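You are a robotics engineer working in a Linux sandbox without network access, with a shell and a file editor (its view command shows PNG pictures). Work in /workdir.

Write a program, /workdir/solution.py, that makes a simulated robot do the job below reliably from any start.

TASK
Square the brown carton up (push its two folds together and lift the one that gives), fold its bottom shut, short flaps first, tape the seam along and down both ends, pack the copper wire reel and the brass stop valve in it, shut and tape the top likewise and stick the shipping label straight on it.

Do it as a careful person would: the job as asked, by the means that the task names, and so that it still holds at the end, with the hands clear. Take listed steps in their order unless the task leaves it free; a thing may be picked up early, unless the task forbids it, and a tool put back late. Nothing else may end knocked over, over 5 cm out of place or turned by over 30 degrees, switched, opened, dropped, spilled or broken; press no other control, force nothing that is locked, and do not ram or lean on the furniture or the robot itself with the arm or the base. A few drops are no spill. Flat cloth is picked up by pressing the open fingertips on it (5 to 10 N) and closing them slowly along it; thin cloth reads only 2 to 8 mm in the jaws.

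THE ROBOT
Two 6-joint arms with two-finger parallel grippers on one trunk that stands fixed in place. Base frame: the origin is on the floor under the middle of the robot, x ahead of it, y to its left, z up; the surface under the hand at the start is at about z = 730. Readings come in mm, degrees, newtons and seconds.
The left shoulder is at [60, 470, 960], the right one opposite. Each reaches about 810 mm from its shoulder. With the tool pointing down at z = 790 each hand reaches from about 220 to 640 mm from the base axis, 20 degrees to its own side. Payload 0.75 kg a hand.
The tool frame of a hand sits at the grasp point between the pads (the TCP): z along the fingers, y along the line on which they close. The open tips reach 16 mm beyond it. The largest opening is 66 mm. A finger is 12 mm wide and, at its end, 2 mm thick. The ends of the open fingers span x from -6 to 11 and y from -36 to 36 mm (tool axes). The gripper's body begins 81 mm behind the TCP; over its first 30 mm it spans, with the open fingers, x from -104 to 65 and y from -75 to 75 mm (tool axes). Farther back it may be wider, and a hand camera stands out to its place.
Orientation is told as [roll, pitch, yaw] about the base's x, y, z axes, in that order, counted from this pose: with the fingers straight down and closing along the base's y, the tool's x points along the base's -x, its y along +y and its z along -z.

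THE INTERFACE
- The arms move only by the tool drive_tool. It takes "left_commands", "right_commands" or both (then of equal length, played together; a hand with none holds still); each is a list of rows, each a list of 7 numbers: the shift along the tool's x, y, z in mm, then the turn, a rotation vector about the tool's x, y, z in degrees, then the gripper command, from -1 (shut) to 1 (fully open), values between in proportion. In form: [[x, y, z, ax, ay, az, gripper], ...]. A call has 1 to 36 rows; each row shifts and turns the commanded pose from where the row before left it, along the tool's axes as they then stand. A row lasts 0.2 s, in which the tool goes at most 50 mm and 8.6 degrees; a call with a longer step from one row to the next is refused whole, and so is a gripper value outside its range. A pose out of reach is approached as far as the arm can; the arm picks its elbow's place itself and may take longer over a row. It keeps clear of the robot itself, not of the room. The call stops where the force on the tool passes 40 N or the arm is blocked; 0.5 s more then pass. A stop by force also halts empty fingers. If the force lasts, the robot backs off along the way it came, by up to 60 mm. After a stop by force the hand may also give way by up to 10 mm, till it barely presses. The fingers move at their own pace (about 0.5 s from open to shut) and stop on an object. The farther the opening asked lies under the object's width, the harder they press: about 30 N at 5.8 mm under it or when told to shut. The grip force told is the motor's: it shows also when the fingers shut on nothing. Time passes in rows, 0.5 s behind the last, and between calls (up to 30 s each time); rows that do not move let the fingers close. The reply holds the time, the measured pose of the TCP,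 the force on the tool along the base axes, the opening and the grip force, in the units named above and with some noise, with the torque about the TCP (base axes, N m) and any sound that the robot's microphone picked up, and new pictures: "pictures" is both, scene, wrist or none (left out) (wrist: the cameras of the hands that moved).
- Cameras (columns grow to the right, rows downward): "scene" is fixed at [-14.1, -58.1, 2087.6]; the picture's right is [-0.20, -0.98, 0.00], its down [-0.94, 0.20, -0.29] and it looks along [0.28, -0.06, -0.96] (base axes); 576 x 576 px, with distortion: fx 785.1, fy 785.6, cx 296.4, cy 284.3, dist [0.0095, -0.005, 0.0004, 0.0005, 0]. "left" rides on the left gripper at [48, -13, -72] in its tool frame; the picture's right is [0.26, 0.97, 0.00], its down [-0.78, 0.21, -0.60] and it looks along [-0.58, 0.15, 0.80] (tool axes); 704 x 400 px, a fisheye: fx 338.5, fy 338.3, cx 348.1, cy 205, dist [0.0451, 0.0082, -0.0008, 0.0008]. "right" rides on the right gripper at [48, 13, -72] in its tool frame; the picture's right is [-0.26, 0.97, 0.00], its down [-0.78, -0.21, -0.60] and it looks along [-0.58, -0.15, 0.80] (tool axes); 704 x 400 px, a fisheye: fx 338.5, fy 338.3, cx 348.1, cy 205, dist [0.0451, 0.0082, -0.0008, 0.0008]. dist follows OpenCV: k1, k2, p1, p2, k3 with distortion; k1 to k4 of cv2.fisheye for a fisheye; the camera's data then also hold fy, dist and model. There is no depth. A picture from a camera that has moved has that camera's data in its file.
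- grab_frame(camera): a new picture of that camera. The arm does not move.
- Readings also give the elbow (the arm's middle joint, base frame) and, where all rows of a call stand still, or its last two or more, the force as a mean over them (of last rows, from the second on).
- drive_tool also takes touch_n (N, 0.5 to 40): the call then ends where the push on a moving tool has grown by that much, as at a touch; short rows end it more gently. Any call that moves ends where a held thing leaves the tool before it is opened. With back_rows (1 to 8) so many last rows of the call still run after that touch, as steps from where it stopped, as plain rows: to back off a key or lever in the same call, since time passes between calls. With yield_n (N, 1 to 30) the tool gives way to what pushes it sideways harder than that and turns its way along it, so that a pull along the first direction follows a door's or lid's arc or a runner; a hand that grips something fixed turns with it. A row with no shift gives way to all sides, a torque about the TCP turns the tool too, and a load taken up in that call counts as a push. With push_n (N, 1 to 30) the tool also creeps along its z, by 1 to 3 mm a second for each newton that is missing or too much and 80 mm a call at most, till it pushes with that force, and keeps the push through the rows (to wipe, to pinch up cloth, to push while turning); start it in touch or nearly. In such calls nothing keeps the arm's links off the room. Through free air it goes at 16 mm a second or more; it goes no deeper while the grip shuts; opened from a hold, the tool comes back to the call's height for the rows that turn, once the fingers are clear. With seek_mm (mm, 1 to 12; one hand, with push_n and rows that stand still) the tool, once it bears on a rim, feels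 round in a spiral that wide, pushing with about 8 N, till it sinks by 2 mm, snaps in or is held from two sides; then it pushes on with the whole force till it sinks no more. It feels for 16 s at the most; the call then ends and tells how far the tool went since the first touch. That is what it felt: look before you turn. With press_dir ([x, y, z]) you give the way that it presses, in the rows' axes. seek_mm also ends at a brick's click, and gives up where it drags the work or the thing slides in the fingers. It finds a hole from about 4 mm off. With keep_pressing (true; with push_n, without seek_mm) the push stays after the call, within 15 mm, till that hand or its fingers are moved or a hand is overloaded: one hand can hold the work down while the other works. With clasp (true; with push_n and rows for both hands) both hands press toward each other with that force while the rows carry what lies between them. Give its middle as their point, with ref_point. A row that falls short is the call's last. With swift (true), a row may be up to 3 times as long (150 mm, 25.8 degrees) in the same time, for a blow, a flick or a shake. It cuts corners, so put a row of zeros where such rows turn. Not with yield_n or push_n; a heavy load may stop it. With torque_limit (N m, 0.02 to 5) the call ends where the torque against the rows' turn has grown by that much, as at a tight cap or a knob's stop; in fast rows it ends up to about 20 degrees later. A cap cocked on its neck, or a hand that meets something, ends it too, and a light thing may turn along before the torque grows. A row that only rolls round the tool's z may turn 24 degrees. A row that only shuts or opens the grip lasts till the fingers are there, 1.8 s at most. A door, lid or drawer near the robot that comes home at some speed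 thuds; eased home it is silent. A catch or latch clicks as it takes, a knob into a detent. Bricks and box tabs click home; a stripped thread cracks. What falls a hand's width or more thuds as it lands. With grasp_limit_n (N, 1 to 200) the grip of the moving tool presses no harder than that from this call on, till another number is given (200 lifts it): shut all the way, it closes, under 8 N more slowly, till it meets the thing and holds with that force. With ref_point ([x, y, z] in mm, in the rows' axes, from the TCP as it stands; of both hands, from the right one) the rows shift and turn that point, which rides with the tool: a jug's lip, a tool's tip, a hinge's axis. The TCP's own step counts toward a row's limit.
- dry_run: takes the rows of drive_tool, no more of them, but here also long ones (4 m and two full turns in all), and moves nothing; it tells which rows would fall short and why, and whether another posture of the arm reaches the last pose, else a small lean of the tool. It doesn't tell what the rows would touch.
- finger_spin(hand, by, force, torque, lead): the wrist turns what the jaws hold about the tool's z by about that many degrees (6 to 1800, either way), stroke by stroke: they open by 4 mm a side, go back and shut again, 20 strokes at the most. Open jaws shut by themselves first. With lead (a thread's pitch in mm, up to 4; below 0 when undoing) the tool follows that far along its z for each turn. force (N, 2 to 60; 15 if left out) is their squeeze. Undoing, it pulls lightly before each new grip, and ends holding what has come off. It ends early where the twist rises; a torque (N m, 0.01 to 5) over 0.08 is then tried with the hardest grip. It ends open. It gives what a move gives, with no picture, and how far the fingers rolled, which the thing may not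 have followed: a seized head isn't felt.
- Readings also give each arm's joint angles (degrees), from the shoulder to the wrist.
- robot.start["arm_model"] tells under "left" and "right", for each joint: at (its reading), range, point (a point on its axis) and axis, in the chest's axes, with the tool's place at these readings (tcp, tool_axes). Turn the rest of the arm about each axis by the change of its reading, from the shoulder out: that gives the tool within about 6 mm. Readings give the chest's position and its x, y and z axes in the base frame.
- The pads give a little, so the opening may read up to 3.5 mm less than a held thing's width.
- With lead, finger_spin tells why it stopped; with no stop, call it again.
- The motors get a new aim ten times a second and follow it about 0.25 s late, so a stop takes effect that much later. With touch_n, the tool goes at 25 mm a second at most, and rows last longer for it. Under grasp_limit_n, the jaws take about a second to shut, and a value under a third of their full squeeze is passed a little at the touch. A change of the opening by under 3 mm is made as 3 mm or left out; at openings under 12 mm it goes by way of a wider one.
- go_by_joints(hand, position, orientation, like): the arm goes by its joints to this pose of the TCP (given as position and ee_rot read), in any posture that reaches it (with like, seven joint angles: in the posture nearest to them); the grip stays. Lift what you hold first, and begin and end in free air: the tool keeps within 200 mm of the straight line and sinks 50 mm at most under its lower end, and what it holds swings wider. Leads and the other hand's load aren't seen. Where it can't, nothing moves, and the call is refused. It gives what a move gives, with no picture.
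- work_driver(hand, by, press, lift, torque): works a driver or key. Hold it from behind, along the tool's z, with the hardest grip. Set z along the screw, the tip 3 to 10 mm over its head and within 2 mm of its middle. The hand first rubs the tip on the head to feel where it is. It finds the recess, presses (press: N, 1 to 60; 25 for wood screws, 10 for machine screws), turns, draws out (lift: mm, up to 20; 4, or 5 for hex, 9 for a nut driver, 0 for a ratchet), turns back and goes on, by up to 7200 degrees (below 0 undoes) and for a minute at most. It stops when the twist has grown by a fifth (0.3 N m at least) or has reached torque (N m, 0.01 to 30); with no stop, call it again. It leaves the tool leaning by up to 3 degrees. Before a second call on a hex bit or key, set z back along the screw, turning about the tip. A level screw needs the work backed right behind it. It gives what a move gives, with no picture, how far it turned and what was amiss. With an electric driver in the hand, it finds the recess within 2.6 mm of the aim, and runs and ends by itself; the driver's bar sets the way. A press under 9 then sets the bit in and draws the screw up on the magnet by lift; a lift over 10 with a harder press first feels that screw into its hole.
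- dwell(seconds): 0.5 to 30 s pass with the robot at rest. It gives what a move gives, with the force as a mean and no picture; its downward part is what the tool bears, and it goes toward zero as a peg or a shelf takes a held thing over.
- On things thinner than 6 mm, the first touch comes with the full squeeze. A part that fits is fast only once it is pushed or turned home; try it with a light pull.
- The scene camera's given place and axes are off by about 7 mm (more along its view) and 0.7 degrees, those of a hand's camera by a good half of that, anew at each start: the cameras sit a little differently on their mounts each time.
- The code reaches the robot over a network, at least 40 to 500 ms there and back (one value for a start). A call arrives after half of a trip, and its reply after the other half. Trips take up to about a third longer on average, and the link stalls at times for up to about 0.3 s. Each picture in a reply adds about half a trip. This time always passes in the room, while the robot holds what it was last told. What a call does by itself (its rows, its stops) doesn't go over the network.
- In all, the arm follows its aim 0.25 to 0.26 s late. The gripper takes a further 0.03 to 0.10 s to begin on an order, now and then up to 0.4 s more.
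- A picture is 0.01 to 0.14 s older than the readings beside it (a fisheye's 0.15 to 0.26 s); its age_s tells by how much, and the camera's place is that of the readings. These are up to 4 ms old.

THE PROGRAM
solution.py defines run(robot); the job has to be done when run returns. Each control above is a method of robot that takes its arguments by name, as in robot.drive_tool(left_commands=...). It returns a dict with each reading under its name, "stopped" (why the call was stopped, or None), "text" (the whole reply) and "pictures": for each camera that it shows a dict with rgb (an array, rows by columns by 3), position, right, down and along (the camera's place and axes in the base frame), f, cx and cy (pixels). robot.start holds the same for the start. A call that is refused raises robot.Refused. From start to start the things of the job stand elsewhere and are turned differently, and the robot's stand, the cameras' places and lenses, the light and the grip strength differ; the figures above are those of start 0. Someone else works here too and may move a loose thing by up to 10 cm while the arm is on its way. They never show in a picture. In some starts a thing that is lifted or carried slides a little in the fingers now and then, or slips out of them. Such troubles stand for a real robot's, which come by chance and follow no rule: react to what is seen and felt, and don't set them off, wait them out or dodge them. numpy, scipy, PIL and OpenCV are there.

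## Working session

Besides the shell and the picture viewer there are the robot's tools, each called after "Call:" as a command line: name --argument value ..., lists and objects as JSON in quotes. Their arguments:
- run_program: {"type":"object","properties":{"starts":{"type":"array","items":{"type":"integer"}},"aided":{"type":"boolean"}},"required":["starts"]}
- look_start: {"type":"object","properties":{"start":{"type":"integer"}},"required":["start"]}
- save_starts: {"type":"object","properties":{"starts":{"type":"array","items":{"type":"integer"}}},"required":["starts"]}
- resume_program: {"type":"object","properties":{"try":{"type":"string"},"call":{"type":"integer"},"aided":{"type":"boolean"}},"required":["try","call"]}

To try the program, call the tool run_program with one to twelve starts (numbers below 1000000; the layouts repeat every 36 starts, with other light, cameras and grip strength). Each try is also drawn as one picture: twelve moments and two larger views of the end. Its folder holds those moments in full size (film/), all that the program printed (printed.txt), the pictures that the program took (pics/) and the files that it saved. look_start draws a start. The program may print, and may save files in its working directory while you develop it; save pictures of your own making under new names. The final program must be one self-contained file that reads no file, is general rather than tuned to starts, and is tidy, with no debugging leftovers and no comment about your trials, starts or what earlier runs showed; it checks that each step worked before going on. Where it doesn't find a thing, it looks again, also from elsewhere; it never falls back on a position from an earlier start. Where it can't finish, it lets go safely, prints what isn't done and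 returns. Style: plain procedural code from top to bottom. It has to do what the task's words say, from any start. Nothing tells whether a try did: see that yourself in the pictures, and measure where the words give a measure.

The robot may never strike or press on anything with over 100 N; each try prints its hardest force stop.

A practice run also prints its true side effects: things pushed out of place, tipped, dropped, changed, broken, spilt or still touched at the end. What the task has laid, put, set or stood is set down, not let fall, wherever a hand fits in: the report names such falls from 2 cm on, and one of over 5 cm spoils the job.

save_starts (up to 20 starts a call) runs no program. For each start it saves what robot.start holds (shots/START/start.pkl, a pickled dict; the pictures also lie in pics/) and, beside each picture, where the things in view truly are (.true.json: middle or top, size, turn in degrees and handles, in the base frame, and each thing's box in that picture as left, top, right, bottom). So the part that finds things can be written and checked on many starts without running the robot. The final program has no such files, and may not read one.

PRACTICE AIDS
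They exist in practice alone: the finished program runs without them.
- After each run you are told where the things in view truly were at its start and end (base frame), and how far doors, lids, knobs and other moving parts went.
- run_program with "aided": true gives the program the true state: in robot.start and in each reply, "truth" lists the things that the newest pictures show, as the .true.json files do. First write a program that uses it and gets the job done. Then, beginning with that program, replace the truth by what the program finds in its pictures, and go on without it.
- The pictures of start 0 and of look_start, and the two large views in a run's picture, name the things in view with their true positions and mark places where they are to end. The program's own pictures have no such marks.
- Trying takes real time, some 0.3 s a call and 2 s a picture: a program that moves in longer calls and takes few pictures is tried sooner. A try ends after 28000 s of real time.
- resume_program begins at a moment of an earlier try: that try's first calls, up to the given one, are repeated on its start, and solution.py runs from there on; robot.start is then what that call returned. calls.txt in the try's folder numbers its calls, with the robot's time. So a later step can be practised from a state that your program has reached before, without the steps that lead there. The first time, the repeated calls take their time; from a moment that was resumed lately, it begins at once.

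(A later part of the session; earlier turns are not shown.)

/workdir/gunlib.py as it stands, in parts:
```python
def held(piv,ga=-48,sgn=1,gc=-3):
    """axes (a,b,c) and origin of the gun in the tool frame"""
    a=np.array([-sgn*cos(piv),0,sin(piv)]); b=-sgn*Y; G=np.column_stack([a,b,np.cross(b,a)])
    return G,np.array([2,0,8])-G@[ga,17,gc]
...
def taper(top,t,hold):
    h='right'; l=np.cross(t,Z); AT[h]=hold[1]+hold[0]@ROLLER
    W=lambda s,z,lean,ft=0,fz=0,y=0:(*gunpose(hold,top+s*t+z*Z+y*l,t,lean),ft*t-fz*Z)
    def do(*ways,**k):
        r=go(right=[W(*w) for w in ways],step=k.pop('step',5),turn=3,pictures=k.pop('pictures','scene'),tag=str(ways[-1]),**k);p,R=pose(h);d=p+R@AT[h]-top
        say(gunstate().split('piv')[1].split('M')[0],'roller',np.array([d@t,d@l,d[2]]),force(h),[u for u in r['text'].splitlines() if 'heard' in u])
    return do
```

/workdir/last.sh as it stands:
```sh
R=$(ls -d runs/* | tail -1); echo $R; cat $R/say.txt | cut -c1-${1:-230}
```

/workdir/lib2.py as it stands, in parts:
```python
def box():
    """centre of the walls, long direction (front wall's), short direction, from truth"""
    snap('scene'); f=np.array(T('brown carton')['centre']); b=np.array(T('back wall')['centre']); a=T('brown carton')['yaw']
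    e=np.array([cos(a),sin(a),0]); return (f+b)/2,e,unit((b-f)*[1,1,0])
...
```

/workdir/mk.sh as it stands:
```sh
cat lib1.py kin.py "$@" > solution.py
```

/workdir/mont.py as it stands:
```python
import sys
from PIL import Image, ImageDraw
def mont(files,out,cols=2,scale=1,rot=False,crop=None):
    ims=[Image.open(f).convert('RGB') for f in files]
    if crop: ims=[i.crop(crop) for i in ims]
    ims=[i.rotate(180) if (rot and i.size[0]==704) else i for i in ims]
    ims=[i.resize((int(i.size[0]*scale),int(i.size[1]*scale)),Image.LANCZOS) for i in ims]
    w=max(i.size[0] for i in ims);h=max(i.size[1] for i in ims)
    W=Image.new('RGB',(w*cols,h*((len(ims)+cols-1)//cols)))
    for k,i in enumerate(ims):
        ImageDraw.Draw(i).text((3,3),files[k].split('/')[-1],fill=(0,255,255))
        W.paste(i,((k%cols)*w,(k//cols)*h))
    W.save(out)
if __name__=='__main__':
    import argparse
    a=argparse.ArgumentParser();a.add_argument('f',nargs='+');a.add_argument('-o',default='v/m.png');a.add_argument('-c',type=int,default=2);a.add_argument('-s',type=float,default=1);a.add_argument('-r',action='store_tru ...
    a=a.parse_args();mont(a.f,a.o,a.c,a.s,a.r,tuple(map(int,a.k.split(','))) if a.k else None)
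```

```bash
cd /workdir && sh last.sh 130; python3 mont.py $(ls -d runs/* | tail -1)/pics/*_scene.png -c 5 -k 290,100,530,300 -s 1.2
```

```text
runs/042_start1
resumed from /workdir/runs/041_start1/log.pkl
#2 228.2 (-150, 15, 12.5) |r [ 538.  -62. 1104.] e[ 1.  0. -2.] f[-0.9 -1.1  1.4] w22  bb=90 fb=83 lb=90 lw=90 rb=90 rton[385.   3
 0.0 turn 0.9 w21.7  roller [-147.    1.   13.] [11.  4. -5.] []
#3 229.8 (-150, 20, 15.0) |r [ 530.  -63. 1109.] e[ 0.  1. -2.] f[-1.2 -1.3  0.9] w22  bb=90 fb=83 lb=90 lw=90 rb=90 rton[385.   3
 -0.1 turn 0.5 w21.7  roller [-147.    1.   18.] [14.  6. -6.] []
#4 231.2 (-150, 25, 17.5) |r [ 522.  -64. 1113.] e[ 0.  0. -1.] f[-1.1 -1.2  1.6] w22  bb=90 fb=83 lb=90 lw=90 rb=90 rton[385.   3
 0.1 turn 0.8 w21.7  roller [-147.    2.   24.] [14.  6. -5.] []
#5 232.5 (-150, 30, 20.0) |r [ 514.  -65. 1117.] e[ 1.  0. -3.] f[-1.1 -1.3  2.2] w22  bb=90 fb=83 lb=90 lw=90 rb=90 rton[385.   3
 0.3 turn 0.1 w21.7  roller [-148.    2.   27.] [14.  6. -5.] []
#6 233.9 (-150, 35, 22.5) |r [ 507.  -66. 1120.] e[ 0.  1. -1.] f[-1.2 -1.2  1.1] w22  bb=90 fb=83 lb=90 lw=90 rb=90 rton[385.   3
 0.3 turn 0.4 w21.7  roller [-147.    2.   33.] [13.  5. -4.] []
#7 235.3 (-150, 40, 25.0) |r [ 499.  -67. 1123.] e[ 0. -0. -1.] f[-1.2 -1.4  1.5] w22  bb=90 fb=83 lb=90 lw=90 rb=90 rton[385.   3
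 -0.0 turn 0.2 w21.7  roller [-147.    1.   38.] [12.  5. -6.] []
#8 236.6 (-150, 45, 27.5) |r [ 492.  -68. 1126.] e[ 1.  0. -2.] f[-1.4 -1.4  2.3] w22  bb=90 fb=83 lb=90 lw=90 rb=90 rton[385.   3
 0.3 turn 0.7 w21.7  roller [-147.    2.   42.] [10.  4. -6.] []
#9 238.0 (-150, 50, 30.0) |r [ 484.  -68. 1129.] e[ 1.  1. -1.] f[-1.2 -1.2  1.7] w22  bb=90 fb=83 lb=90 lw=90 rb=90 rton[385.   3
 0.7 turn 0.4 w21.7  roller [-149.    2.   48.] [12.  6. -5.] []
#10 239.5 (-130, 50, 30) |r [ 464.  -71. 1129.] e[-0.  1. -2.] f[-0.8 -0.8  1.1] w22  bb=90 fb=83 lb=90 lw=90 rb=90 rton[385.   3.
 0.1 turn 0.7 w21.7  roller [-128.    1.   47.] [10.  5. -5.] []
#11 242.1 (-90, 40, 30) |r [ 425.  -76. 1119.] e[ 1.  0. -2.] f[-0.8 -1.2  1.9] w22  bb=90 fb=83 lb=90 lw=90 rb=90 rton[385.   3. 
 0.1 turn -0.0 w21.7  roller [-90.   1.  38.] [ 9.  4. -5.] []
#12 244.0 (-90, 12.5, 30, 0, 8) |r [ 425.  -76. 1091.] e[-3.  0.  1.] f[-0.2 -0.2  8.7] w22  bb=90 bt=2 fb=90 ft=6 lb=90 lw=90 rb=
 -0.1 turn 0.9 w21.7  roller [-87.   2.  13.] [ 0. -0. 10.] ['heard: rip']
#13 246.2 (-60, 12.5, 30, 0, 8) |r [ 395.  -79. 1091.] e[ 1. -3. -1.] f[1.5 0.2 7. ] w22  bb=90 bt=3 fb=90 ft=5 lb=91 lw=90 rb=91 
 -0.6 turn 0.8 w21.7  roller [-64.  -4.  13.] [6. 3. 3.] ['heard: rip']
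#14 249.7 (-60, 60, 55) |r [ 329.  -88. 1098.] e[ 5. -2. -2.] f[-2.6 -4.6  2.3] w22  bb=90 bt=3 fb=90 ft=5 lb=91 lw=90 rb=91 rton[
 0.3 turn 0.4 w21.7  roller [-63.  -4.  56.] [ 8.  2. -7.] []
```

View /workdir/v/m.png

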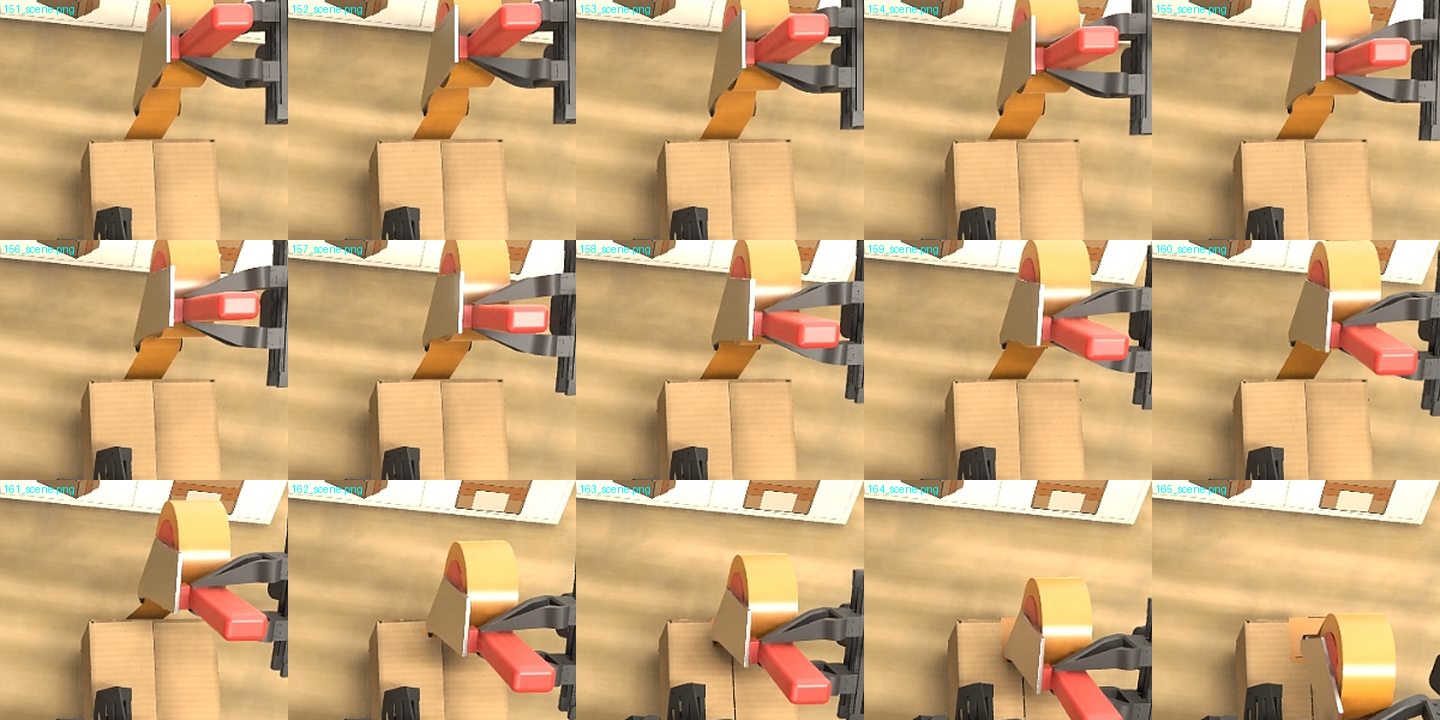

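```bash
cd /workdir && cat > e29.py <<'E'
def main(robot):
    O,e,s=box()
    if e[0]<0: e=-e
    do=taper(O*[1,1,0]+909*Z,-e,held(0,-38,1,-3))
    for st in(10,20):
        do((-150,-15,10),pictures=None);do((-150,10,10),pictures=None);do((-150,50,30),step=st,pictures=None)
        do((-150,-55,10),step=st,pictures=None)
    do((-135,-55,10),(-126.5,-55,10,5),still=3,pictures=None)
    do((-126.5,-15,10,5),pictures=None)
    do((-126.5,-15,10,0),(-150,10,10),pictures=None)
    do((-150,30,10),step=10,pictures=None)
    do((-150,50,10),step=20,pictures=None)
    do((-150,50,30),step=10,pictures=None)
    do((-150,10,10),step=5,pictures=None)
    do((-150,50,30),step=10)
    do((-150,10,10),step=5)
    do((-145,-10,10),step=5)
    do((-140,-32,10),step=5)
E
sh mk.sh lib2.py col.py gunlib.py e29.py && python3 fake.py 039_start1 -1
```

```text
FAKE
39
lines; last:
#20 254.9 (-140, -32, 10) |r [ 535.  -62. 1057.] e[-4. -0. 30.] f[0.3 0.2 5.9] w0  bb=90 fb=83 ft=8 lb=90 lw=90 rb=90 rton[385.   3. 856.]y-173t90 rw=90
 -1.1 turn 2.5 w0.0  roller [-144.    8.   -2.] [ 6.  2. -4.] []
```

Call:
resume_program --try "runs/039_start1" --call 107 --aided true

```text
start 1: the program ran to its end; ended at 258 s after 20 calls; force stops 1, the hardest at 40 N; side effects: carton back bottom is still touched; carton gun is still touched; carton front bottom is still touched; picture: runs/043_start1/film.png
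truly, at the start (base frame, mm): brown carton middle [470.0, 20.0, 732.0], turned -90.0 degrees; copper wire reel middle [317.0, 237.0, 749.0], turned 128.0 degrees; brown carton inside top [425.0, 20.0, 808.0], turned -90.0 degrees; brass stop valve middle [433.0, 316.0, 750.0], turned -51.0 degrees; shipping label middle [565.0, 255.0, 805.0], turned -90.0 degrees; brown carton front bottom flap middle [381.0, 20.0, 732.0], turned to 0.0 degrees (shut 90.0, open 0.0); brown carton left bottom flap middle [385.0, 55.0, 738.0], turned to 0.0 degrees (shut 90.0, open 0.0); brown carton back bottom flap middle [381.0, -130.0, 741.0], turned to 0.0 degrees (shut 90.0, open 0.0); brown carton left wall middle [470.0, 55.0, 738.0], turned to 2.0 degrees (shut 90.0, open 0.0); brown carton back wall middle [470.0, -130.0, 741.0], turned to 178.0 degrees (shut 90.0, open 0.0); terminal block middle [407.0, 433.0, 748.0], turned -90.0 degrees; terminal cover middle [531.0, 436.0, 751.0], turned -90.0 degrees; brown carton left top flap middle [555.0, 55.0, 738.0], turned to 0.0 degrees (shut 90.0, open 0.0); brown carton front top flap middle [559.0, 20.0, 732.0], turned to 0.0 degrees (shut 90.0, open 0.0); shaft cap middle [469.0, 475.0, 746.0], turned -90.0 degrees; label feeder middle [591.0, 255.0, 767.0], turned -90.0 degrees
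truly, at the end (base frame, mm): brown carton middle [385.0, 1.0, 856.0], turned -173.0 degrees; copper wire reel middle [317.0, 237.0, 749.0], turned 128.0 degrees; brown carton inside top [395.0, -75.0, 901.0], turned -173.0 degrees; brass stop valve middle [433.0, 316.0, 750.0], turned -51.0 degrees; shipping label middle [565.0, 255.0, 805.0], turned -90.0 degrees; brown carton right bottom flap middle [321.0, -84.0, 903.0], turned to 89.5 degrees (shut 90.0, open 0.0); red tape gun middle [563.0, -58.0, 1020.0], turned 14.0 degrees; brown carton back bottom flap middle [398.0, -114.0, 909.0], turned to 87.1 degrees (shut 90.0, open 0.0); brown carton front bottom flap middle [390.0, -36.0, 913.0], turned to 80.9 degrees (shut 90.0, open 0.0); brown carton right wall middle [283.0, -89.0, 856.0], turned to 89.6 degrees (shut 90.0, open 0.0); brown carton back wall middle [403.0, -151.0, 856.0], turned to 90.4 degrees (shut 90.0, open 0.0); brown carton left bottom flap middle [467.0, -66.0, 903.0], turned to 89.5 degrees (shut 90.0, open 0.0); brown carton right top flap middle [283.0, -89.0, 771.0], turned to -0.0 degrees (shut 90.0, open 0.0); brown carton back top flap middle [403.0, -151.0, 768.0], turned to 1.3 degrees (shut 90.0, open 0.0); brown carton left wall middle [505.0, -62.0, 856.0], turned to 89.6 degrees (shut 90.0, open 0.0); brown carton front top flap middle [386.0, -3.0, 768.0], turned to 6.6 degrees (shut 90.0, open 0.0)
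truly, parts that move: brown carton front bottom flap turns from 90 (shut) to 0 (open) degrees: 0 at the start, 0 to 83.3 on the way, 80.9 at the end; brown carton left bottom flap turns from 90 (shut) to 0 (open) degrees: 0 at the start, 0 to 90 on the way, 89.5 at the end; brown carton back bottom flap turns from 90 (shut) to 0 (open) degrees: 0 at the start, 0 to 90.3 on the way, 87.1 at the end; brown carton left wall turns from 90 (shut) to 0 (open) degrees: 2 at the start, 2 to 89.6 on the way, 89.6 at the end; brown carton back wall turns from 90 (shut) to 0 (open) degrees: 178 at the start, 90.4 to 178 on the way, 90.4 at the end; brown carton left top flap turns from 90 (shut) to 0 (open) degrees: 0 at the start, 0 to 0 on the way, 0 at the end; brown carton front top flap turns from 90 (shut) to 0 (open) degrees: 0 at the start, 0 to 8.2 on the way, 6.6 at the end; brown carton right bottom flap turns from 90 (shut) to 0 (open) degrees: 90 at the start, 89.5 to 90 on the way, 89.5 at the end
```

```bash
cd /workdir && sh last.sh 150
```

```text
runs/043_start1
resumed from /workdir/runs/039_start1/log.pkl
#2 219.6 (-150, -15, 10) |r [ 545.  -61. 1074.] e[-1. -0.  2.] f[-0.1 -0.3  2.6] w22  bb=90 fb=83 ft=8 lb=90 lw=90 rb=90 rton[385.   3. 856.]y-173t90 
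 0.1 turn 0.1 w21.7  roller [-148.    2.  -13.] [-11.  -4.  -4.] []
#3 221.3 (-150, 10, 10) |r [ 545.  -61. 1099.] e[ 1.  1. -2.] f[-0.2 -0.4  2.6] w22  bb=90 fb=83 ft=8 lb=90 lw=90 rb=90 rton[385.   3. 856.]y-173t90 r
 0.2 turn -0.3 w21.7  roller [-149.    2.    8.] [ 4.  2. -8.] []
#4 223.4 (-150, 50, 30) |r [ 484.  -68. 1129.] e[ 1.  1. -1.] f[-1.  -1.   1.2] w22  bb=90 fb=83 ft=8 lb=90 lw=90 rb=90 rton[385.   3. 856.]y-173t90 r
 0.1 turn 0.1 w21.7  roller [-149.    2.   49.] [11.  4. -5.] []
#5 226.4 (-150, -55, 10) |r [ 545.  -61. 1034.] e[-0.  0.  3.] f[-0.3  0.1  1.6] w22  bb=90 fb=83 ft=8 lb=90 lw=90 rb=90 rton[385.   3. 856.]y-173t90 
 0.0 turn 0.2 w21.7  roller [-148.    2.  -52.] [-10.  -3.  -4.] []
#6 228.9 (-150, -15, 10) |r [ 545.  -61. 1074.] e[ 2.  1. -3.] f[-0.4  0.1  2.1] w22  bb=90 fb=83 ft=8 lb=90 lw=90 rb=90 rton[385.   3. 856.]y-173t90 
 0.3 turn -0.0 w21.7  roller [-149.    2.  -17.] [ 5.  1. -9.] []
#7 230.8 (-150, 10, 10) |r [ 545.  -61. 1099.] e[ 1. -0. -1.] f[-0.4 -0.1  2.1] w22  bb=90 fb=83 ft=8 lb=90 lw=90 rb=90 rton[385.   3. 856.]y-173t90 r
 0.3 turn -0.0 w21.7  roller [-148.    1.    9.] [ 4.  1. -8.] []
#8 232.8 (-150, 50, 30) |r [ 484.  -68. 1129.] e[ 1.  1. -1.] f[-1.5 -1.5  1.5] w22  bb=90 fb=83 ft=8 lb=90 lw=90 rb=90 rton[385.   3. 856.]y-173t90 r
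 0.8 turn 0.1 w21.7  roller [-148.    2.   48.] [11.  5. -5.] []
#9 234.9 (-150, -55, 10) |r [ 545.  -61. 1034.] e[-0. -0.  1.] f[0.2 0.5 1.3] w22  bb=90 fb=83 ft=8 lb=90 lw=90 rb=90 rton[385.   3. 856.]y-173t90 rw=
 0.8 turn 0.2 w21.7  roller [-149.    2.  -54.] [-10.  -3.  -3.] []
#10 237.4 (-126.5, -55, 10, 5) |r [ 522.  -64. 1034.] e[-1.  2. -3.] f[ 3.8 -0.1  1.2] w22  bb=90 fb=83 ft=8 lb=90 lw=90 rb=90 rton[385.   3. 856.]y-1
 0.2 turn 1.8 w21.7  roller [-121.    3.  -58.] [16.  6. -7.] []
#11 239.6 (-126.5, -15, 10, 5) |r [ 522.  -64. 1074.] e[-3.  2. -3.] f[4.7 0.8 1.9] w22  bb=90 fb=83 ft=8 lb=90 lw=90 rb=90 rton[385.   3. 856.]y-173t
 0.6 turn 1.5 w21.7  roller [-120.    4.  -18.] [  8.   1. -10.] ['heard: rip']
#12 242.1 (-150, 10, 10) |r [ 545.  -61. 1099.] e[-1. -0.  2.] f[-0.1  0.4  1.8] w22  bb=90 fb=83 ft=8 lb=90 lw=90 rb=90 rton[385.   3. 856.]y-173t90 
 0.8 turn 0.8 w21.7  roller [-148.    1.   13.] [-11.  -4.  -5.] []
#13 243.2 (-150, 30, 10) |r [ 545.  -61. 1119.] e[0. 0. 1.] f[-0.7 -0.2  1.4] w22  bb=90 fb=83 ft=8 lb=90 lw=90 rb=90 rton[385.   3. 856.]y-173t90 rw=
 0.3 turn 0.5 w21.7  roller [-148.    1.   31.] [-5. -2. -7.] []
#14 244.2 (-150, 50, 10) |r [ 545.  -61. 1139.] e[0. 0. 0.] f[-0.3  0.1  2.2] w22  bb=90 fb=83 ft=8 lb=90 lw=90 rb=90 rton[385.   3. 856.]y-173t90 rw=
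 0.1 turn 0.4 w21.7  roller [-148.    2.   50.] [-3. -2. -7.] []
#15 246.3 (-150, 50, 30) |r [ 484.  -68. 1129.] e[ 1.  0. -1.] f[-1.7 -2.   1.8] w22  bb=90 fb=83 ft=8 lb=90 lw=90 rb=90 rton[385.   3. 856.]y-173t90 
 0.1 turn 0.5 w21.7  roller [-148.    1.   48.] [11.  5. -5.] []
#16 249.8 (-150, 10, 10) |r [ 545.  -61. 1099.] e[1. 0. 2.] f[-0.2  0.2  2.3] w22  bb=90 fb=83 ft=8 lb=90 lw=90 rb=90 rton[385.   3. 856.]y-173t90 rw=
 0.7 turn 0.2 w21.7  roller [-149.    2.   12.] [-11.  -5.  -5.] []
#17 251.2 (-150, 50, 30) |r [ 484.  -68. 1129.] e[ 50.  10. -72.] f[0.4 0.4 4.1] w22 stopped in row 4 (right hand): the force on the tool passed its l
 0.6 turn 0.4 w21.7  roller [-141.   -0.  -33.] [-9. -3. -4.] ['heard: snap']
#18 253.9 (-150, 10, 10) |r [ 545.  -61. 1099.] e[ 1. -2.  8.] f[ 0.3 -0.   4. ] w22  bb=88 bt=1 fb=82 ft=7 lb=90 lw=90 rb=90 rton[385.   2. 856.]y-17
 -0.0 turn -0.1 w21.7  roller [-155.    2.   18.] [-10.  -4.  -5.] []
#19 255.7 (-145, -10, 10) |r [ 540.  -62. 1079.] e[ 2.  0. -2.] f[-0.1 -0.6  2.2] w22  bb=88 bt=1 fb=81 ft=7 lb=90 lw=90 rb=90 rton[385.   1. 856.]y-1
 -0.1 turn 0.5 w21.7  roller [-146.    2.  -11.] [12.  5. -5.] []
#20 257.4 (-140, -32, 10) |r [ 535.  -62. 1057.] e[ 3. -1. -2.] f[ 0.1 -0.6  2.6] w22  bb=87 bt=1 fb=81 ft=7 lb=90 lw=90 rb=90 rton[385.   1. 856.]y-1
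 0.5 turn 0.6 w21.7  roller [-142.    1.  -33.] [10.  4. -6.] []
```

```bash
cd /workdir; ls
```

```text
cam.py
col.py
dv.py
e10.py
e11.py
e11b.py
e12.py
e13.py
e14.py
e15.py
e16.py
e17.py
e18.py
e19.py
e2.py
e20.py
e21.py
e22.py
e23.py
e24.py
e25.py
e26.py
e27.py
e28.py
e29.py
e3.py
e4.py
e5.py
e6.py
e7.py
e8.py
e9.py
explore1.py
fake.py
gunlib.py
kfit.py
kin.py
last.sh
lay.py
lib0.py
lib1.py
lib2.py
mk.sh
mont.py
pics
runs
sag.py
sag2.py
sfm.py
shots
solution.py
start0
stiff.py
t.py
truths.py
v
```

```bash
cd /workdir; cat kin.py lib1.py lib2.py
```

```text
SIDE={'left':1,'right':-1}
def shoulder(h): return np.array([60.,470.*SIDE[h],960.])
LO=np.array([-175,-104,2,-175,-105,-175.]);HI=np.array([175,70,178,175,126,175.])
def chain(h,q,ext=None):
    """joint points, axes, tcp, R for six joint angles (deg)"""
    s=-SIDE[h]; p=shoulder(h); R=np.eye(3); pts=[];axs=[]
    for k,(off,ax) in enumerate([((0,0,0),(0,0,s)),((0,0,0),(0,1,0)),((60,0,300),(0,1,0)),((0,0,200),(0,0,s)),((0,0,100),(0,1,0)),((0,0,0),(0,0,s))]):
        p=p+R@np.array(off,float); a=np.array(ax,float); pts.append(p); axs.append(R@a); R=R@rot(a,q[k])
    return np.array(pts),np.array(axs),p+R@np.array([0,0,200.]),R
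def fk(h,q):
    _,_,p,R=chain(h,q); return p,R
def jac(h,q):
    pts,axs,p,R=chain(h,q); return np.vstack([np.cross(axs,p-pts).T/1000,axs.T])
def ik(h,p,R,near=None,flip=None):
    s=-SIDE[h]; w=p-200*R[:,2]-shoulder(h); az=np.arctan2(w[1],w[0]); r=np.hypot(w[0],w[1]); d=np.linalg.norm(w); L1=np.hypot(60,300); L2=300
    if d>L1+L2-0.5 or d<60: return None
    a=np.arccos((L1*L1+d*d-L2*L2)/(2*L1*d)); b=np.arccos((L1*L1+L2*L2-d*d)/(2*L1*L2)); off=np.arctan2(60,300)
    q2=np.arctan2(r,w[2])-a-off; q3=np.pi-b+off
    M=(rot((0,0,1),np.degrees(az))@rot((0,1,0),np.degrees(q2+q3))).T@R
    q5=np.arccos(np.clip(M[2,2],-1,1)); q4=np.arctan2(M[1,2],M[0,2]); q6=np.arctan2(M[2,1],-M[2,0])
    A=np.degrees([s*az,q2,q3,s*q4,q5,s*q6]); B=A.copy(); B[3]=(A[3]+360)%360-180; B[4]=-A[4]; B[5]=(A[5]+360)%360-180
    if flip is not None: return B if flip else A
    if near is None: return A
    return min((A,B),key=lambda q:np.abs(q-near).sum())
def joints(r,h): return np.array(r[h+'_joint angles'])[[0,1,3,4,5,6]]
import numpy as np, pickle
from scipy.spatial.transform import Rotation as Rot
np.set_printoptions(precision=0,suppress=True,linewidth=160)
R0=np.diag([-1.,1,-1]); HANDS=('left','right'); X,Y,Z=np.eye(3); TABLE=730.
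def rpy(r,p,y): return Rot.from_euler('xyz',[r,p,y],degrees=True).as_matrix()@R0
def eul(R): return Rot.from_matrix(R@R0).as_euler('xyz',degrees=True)
def rot(axis,deg):
    a=np.asarray(axis,float);a=a/np.linalg.norm(a);t=np.radians(deg);K=np.array([[0,-a[2],a[1]],[a[2],0,-a[0]],[-a[1],a[0],0]])
    return np.eye(3)+np.sin(t)*K+(1-np.cos(t))*K@K
def unit(v): v=np.asarray(v,float); return v/np.linalg.norm(v)
def sin(d): return np.sin(np.radians(d))
def cos(d): return np.cos(np.radians(d))
def frame(z,x=None,y=None):
    z=unit(z)
    if x is not None: y=unit(np.cross(z,x)); x=np.cross(y,z)
    else: x=unit(np.cross(y,z)); y=np.cross(z,x)
    return np.column_stack([x,y,z])
S={'log':[],'truth':{}}; CMD={}; GRIP={}; AIM={}; LEAD={}
OFF={'left':np.array([-0.22,-0.23,-0.02,1.09,0.2,1.45]),'right':np.array([-0.5,-0.35,0.19,0.85,0.54,-2.23])}
STIFF=np.array([1.2,4.2,3.8,.7,1.3,.19]); AT={}; PUSH={h:np.zeros(3) for h in HANDS}; LOAD={}
def droop(h,q):
    """how far the joints sag under the arm's weight, and their dead band"""
    pts,axs,p,R=chain(h,q); c=pts[4]+R@[-15,0,80]
    g=np.einsum('ij,ij->i',np.cross(c-pts+.7*(pts[4]-pts)*(np.arange(6)<3)[:,None]+.8*(pts[2]-pts)*(np.arange(6)<2)[:,None],-Z),axs)/1000
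    return g*[0,1.22,.8,5.5,4,0],np.array([.14,.27+.57*abs(g[1]),.43,.22,.18,.2])
def take(r,what=None):
    if 'left_position' in r: S['r']=r
    for t in r.get('truth') or []: S['truth'][t['name'].replace('brown carton ','')]=dict(t,t=r.get('time_s'))
    S['log'].append(dict({k:v for k,v in r.items() if k not in('pictures','arm_model')},cmd=dict(CMD),aim=dict(AIM),push=dict(PUSH),grip=dict(GRIP),lead=dict(LEAD),load=dict(LOAD),what=what,v=2,pics={k:{a:b for a,b in v.items() if a!='rgb'} for k,v in (r.get('pictures') or {}).items()}))
    return r
def save(): pickle.dump(S['log'],open('log.pkl','wb'))
def readpose(h): return np.array(S['r'][h+'_position']), rpy(*S['r'][h+'_ee_rot'])
def qnow(h):
    q=joints(S['r'],h); p=ik(h,*readpose(h),q)
    return (p if p is not None and np.abs(p-q).max()<.5 else q)+OFF[h]
def pose(h): return fk(h,qnow(h))
def aim(h): return fk(h,AIM[h])
def force(h): return np.array(S['r'][h+'_force'])
def sync(h): AIM[h]=qnow(h); CMD[h]=fk(h,AIM[h]-OFF[h]-droop(h,AIM[h])[0]); LEAD[h]=np.zeros(6); PUSH[h]=np.zeros(3)
def begin(robot):
    S['robot']=robot; take(robot.start)
    for h in HANDS: sync(h); GRIP[h]=float(np.clip(robot.start[h+'_gripper_width']/33-1,-1,1)) if robot.start[h+'_gripper_force']<3 else -1.
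    if robot.start['time_s']>0:
        import glob
        for f in sorted(glob.glob('/workdir/runs/*/log.pkl'))[::-1]:
            for r in pickle.load(open(f,'rb'))[1:][::-1]:
                if r.get('time_s') and 0<=robot.start['time_s']-r['time_s']<8 and all(np.abs(np.array(r[h+'_position'])-robot.start[h+'_position']).max()<1.5 for h in HANDS) and r.get('aim'):
                    CMD.update(r['cmd']);AIM.update(r['aim']);PUSH.update(r.get('push',{}));GRIP.update(r.get('grip',{}));LEAD.update(r.get('lead',{}));LOAD.update(r.get('load',{}));say('resumed from',f)
                    if 'out of reach' in r['text'] or 'v' not in r:
                        for h in HANDS: anchor(h)
                    return
        say('NO MATCH')
    for h in HANDS: anchor(h)
def anchor(h):
    sync(h); p,R=CMD[h]
    take(S['robot'].go_by_joints(hand=h,position=list(map(float,p)),orientation=list(map(float,eul(R))),like=list(S['r'][h+'_joint angles']))); say('anchor',h,pose(h)[0]-aim(h)[0])
def line(a,b,n):
    rv=Rot.from_matrix(a[1].T@b[1]).as_rotvec()
    return [(a[0]+(b[0]-a[0])*k/n, a[1]@Rot.from_rotvec(rv*k/n).as_matrix()) for k in range(1,n+1)]
def nrows(a,b,step,turn):
    return int(max(1,np.ceil(np.linalg.norm(b[0]-a[0])/step),np.ceil(np.degrees(Rot.from_matrix(a[1].T@b[1]).magnitude())/turn)))
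def play(Q,tag='',lead=True,F=None,**kw):
    """Q: hand -> list of true joint vectors, one per row"""
    pics=kw.pop('pictures',None); N=len(next(iter(Q.values())))
    for k in range(0,N,36):
        args=dict(kw)
        for h in Q:
            rows=[]
            for j,q in enumerate(Q[h][k:k+36]):
                if F: PUSH[h]=F[h][k+j]
                w=np.r_[PUSH[h],np.cross(fk(h,q)[1]@AT.get(h,[2,0,16])/1000,PUSH[h])]
                if h in LOAD: w=w+np.r_[LOAD[h][0]*Z,np.cross(fk(h,q)[1]@LOAD[h][1]/1000,LOAD[h][0]*Z)]
                sag,band=droop(h,q)
                if lead: LEAD[h]=np.clip(LEAD[h]+2*(q-AIM[h]),-band,band)
                AIM[h]=q; a=CMD[h]; b=fk(h,q+LEAD[h]-OFF[h]-sag+jac(h,q).T@w/STIFF)
                d=a[1].T@(b[0]-a[0]); w=Rot.from_matrix(a[1].T@b[1]).as_rotvec(degrees=True)
                d*=min(1,49.5/max(np.linalg.norm(d),1e-9)); w*=min(1,8.5/max(np.linalg.norm(w),1e-9))
                CMD[h]=(a[0]+a[1]@d,a[1]@Rot.from_rotvec(w,degrees=True).as_matrix())
                rows.append([*map(float,d),*map(float,w),float(GRIP[h])])
            args[h+'_commands']=rows
        if pics and k+36>=N: args['pictures']=pics
        r=take(S['robot'].drive_tool(**args),(tag,kw))
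        if 'out of reach' in r['text']: say('  !!',[l for l in r['text'].splitlines() if 'out of reach' in l][0][:200]); raise RuntimeError('reach')
        if r['stopped']:
            for h in Q: sync(h)
            S['log'][-1].update(cmd=dict(CMD),aim=dict(AIM))
            break
    S['calls']=S.get('calls',0)
    say(f"#{len(S['log'])-1} {r['time_s']} {tag}",*[f"|{h[0]} {fk(h,Q[h][-1])[0]} e{pose(h)[0]-fk(h,Q[h][-1])[0]} f{np.array2string(felt(h,AT.get(h,(2,0,16))),precision=1)} w{r[h+'_gripper_width']:.0f}" for h in Q],(r["stopped"] or "")[:70],state())
    return r
def say(*a): print(*a,file=open('say.txt','a'))
def go(left=None,right=None,step=30,turn=6,grip=None,still=0,**kw):
    ways={h:([w] if isinstance(w,tuple) else w) for h,w in(('left',left),('right',right)) if w is not None}
    m=max([len(w) for w in ways.values()] or [1])
    for h,g in (grip or {}).items(): GRIP[h]=g; ways.setdefault(h,[aim(h)]*m)
    P={h:[aim(h)] for h in ways}; F={h:[PUSH[h]] for h in ways}
    for i in range(m):
        n=max(nrows(P[h][-1],(np.array(ways[h][i][0],float),ways[h][i][1]),step,turn) for h in ways)
        f={h:np.array(ways[h][i][2] if len(ways[h][i])>2 else np.zeros(3),float) for h in ways}
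        n=max(n,*[int(np.ceil(np.linalg.norm(f[h]-F[h][-1])/3)) for h in ways])
        for h in ways: P[h]+=line(P[h][-1],(np.array(ways[h][i][0],float),ways[h][i][1]),n); F[h]+=list(np.linspace(F[h][-1],f[h],n+1)[1:])
    Q={}
    for h in ways:
        q=AIM[h];Q[h]=[]
        for p in P[h][1:]+[P[h][-1]]*still:
            q2=ik(h,*p,q)
            if q2 is None or (q2<LO).any() or (q2>HI).any() or np.abs(q2-q).max()>60: raise RuntimeError(f'unreachable {h} {p[0]} {eul(p[1])} {q2} from {q}')
            q=q2;Q[h].append(q)
    return play(Q,F={h:F[h][1:]+F[h][-1:]*still for h in F},**kw)
def goj(left=None,right=None,grip=None,flip=False,**kw):
    G={h:(ik(h,np.array(w[0],float),w[1],flip=flip) if isinstance(w,tuple) else np.array(w,float)) for h,w in(('left',left),('right',right)) if w is not None}
    for h,g in (grip or {}).items(): GRIP[h]=g
    n=2
    while True:
        Q={h:[AIM[h]+(G[h]-AIM[h])*k/n for k in range(n+1)] for h in G};P={h:[fk(h,q) for q in Q[h]] for h in G}
        if all(nrows(a,b,42,7.5)==1 for h in G for a,b in zip(P[h],P[h][1:])): break
        n+=1+n//8
    return play({h:Q[h][1:] for h in Q},**kw)
def snap(*cams):
    for c in cams or ('scene',): r=take(S['robot'].grab_frame(camera=c))
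    return r
def T(n): return S['truth'][n]
def state():
    out=[]
    for t in S['log'][-1].get('truth') or []:
        n=t['name'].replace('brown carton ','')
        if 'now' in t:
            if 'flap' in n and abs(t['now'])>=1 or n=='right wall' or (n=='left wall'): out.append(f"{''.join(w[0] for w in n.split()[:2])}={t['now']:.0f}")
        elif n in S.get('watch',['brown carton']): out.append(f"{n[-4:]}{np.array(t.get('centre',t.get('top')))}y{t['yaw']:.0f}t{t.get('tilt')}")
    return ' '.join(sorted(out))
def tip(p,R): return (p-16*R[:,2],R)
def shift(h,d): p,R=aim(h); return (p+np.array(d,float),R)
def run(robot):
    begin(robot)
    try: main(robot)
    except RuntimeError as e: say('ERROR',e); snap('scene')
    finally: save()
def felt(h,at=(2,0,16)):
    """force on the tool at a point of it, from how far the joints yield"""
    q=qnow(h); p,R=fk(h,q); sag,band=droop(h,q); J=jac(h,q); tau=STIFF*(q-OFF[h]-ik(h,*CMD[h],q)-sag)
    lever=lambda v:J[:3]+np.cross(J[3:].T,R@v/1000).T
    if h in LOAD: tau=tau+lever(LOAD[h][1]).T@Z*LOAD[h][0]
    w=1/(STIFF*(band+.15)); A=lever(np.array(at,float)).T*w[:,None]
    return np.linalg.solve(A.T@A+np.eye(3)/400,A.T@(tau*w))
def box():
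    """centre of the walls, long direction (front wall's), short direction, from truth"""
    snap('scene'); f=np.array(T('brown carton')['centre']); b=np.array(T('back wall')['centre']); a=T('brown carton')['yaw']
    e=np.array([cos(a),sin(a),0]); return (f+b)/2,e,unit((b-f)*[1,1,0])
def stick(p,az,el,roll=0):
    """tip at p, pointing toward azimuth az, el below the level; roll 0 = D405 up"""
    z=np.array([cos(el)*cos(az),cos(el)*sin(az),-sin(el)]); x=-np.array([sin(el)*cos(az),sin(el)*sin(az),cos(el)])
    R=frame(z,x=x)@rot(Z,roll); return (np.array(p,float)-R@[2,0,16],R)
def azim(v): return np.degrees(np.arctan2(v[1],v[0]))
def dirn(a): return np.array([cos(a),sin(a),0])
def hinge(name):
    """hinge point and inward direction of a flap, from truth"""
    t=T(name); O=(np.array(T('brown carton')['centre'])+T('back wall')['centre'])/2
    u=unit(np.cross(t['axis'],Z)); p=np.array(t['pivot'],float)
    return p,(u if u@(O-p)>0 else -u)
def hook(H,u,ph,r,el,off=0,F=(0,0),side=1):
    """back of the shut fingers on a flap that stands at ph; the tool points out of the box"""
    d=cos(ph)*Z+sin(ph)*u; n=sin(ph)*Z-cos(ph)*u
    R=frame(-cos(el)*u-sin(el)*Z,x=side*np.cross(Z,u)); a=el-20; fl=-cos(a)*u-sin(a)*Z
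    if ph<90-a: p=H+76*d+2*n+(76-r)*fl+off*(cos(a)*Z-sin(a)*u)
    else: p=H+r*d+(2+off)*n
    return (p+2*(-sin(el)*u+cos(el)*Z)-R@[2,0,16],R,-F[0]*Z+F[1]*u)
def straddle(H,u,depth,inner,w,side=1,F=0,el=90):
    """jaws across a wall, opened w, the inner fingertip at inner from the wall's middle and depth under the hinge"""
    R=frame(-cos(el)*u-sin(el)*Z,x=side*np.cross(Z,u)); y=sin(el)*u-cos(el)*Z
    return (H+inner*u-depth*Z-w/2*y-R@[2,0,16],R,-F*Z)
def jaws(w): return float(np.clip(w/33-1,-1,1))
def longs(O,e,th,r,off,f=0,el=30):
    out=[];l=np.cross(Z,e);H=O*[1,1,0]+907*Z
    for sg in(1,-1):
        d=cos(th)*Z-sin(th)*sg*l; n=sin(th)*Z+cos(th)*sg*l
        out.append((*stick(H+sg*77*l+r*d+(2+off)*n,azim(e)-90*sg,el),-f*n))
    return out
```

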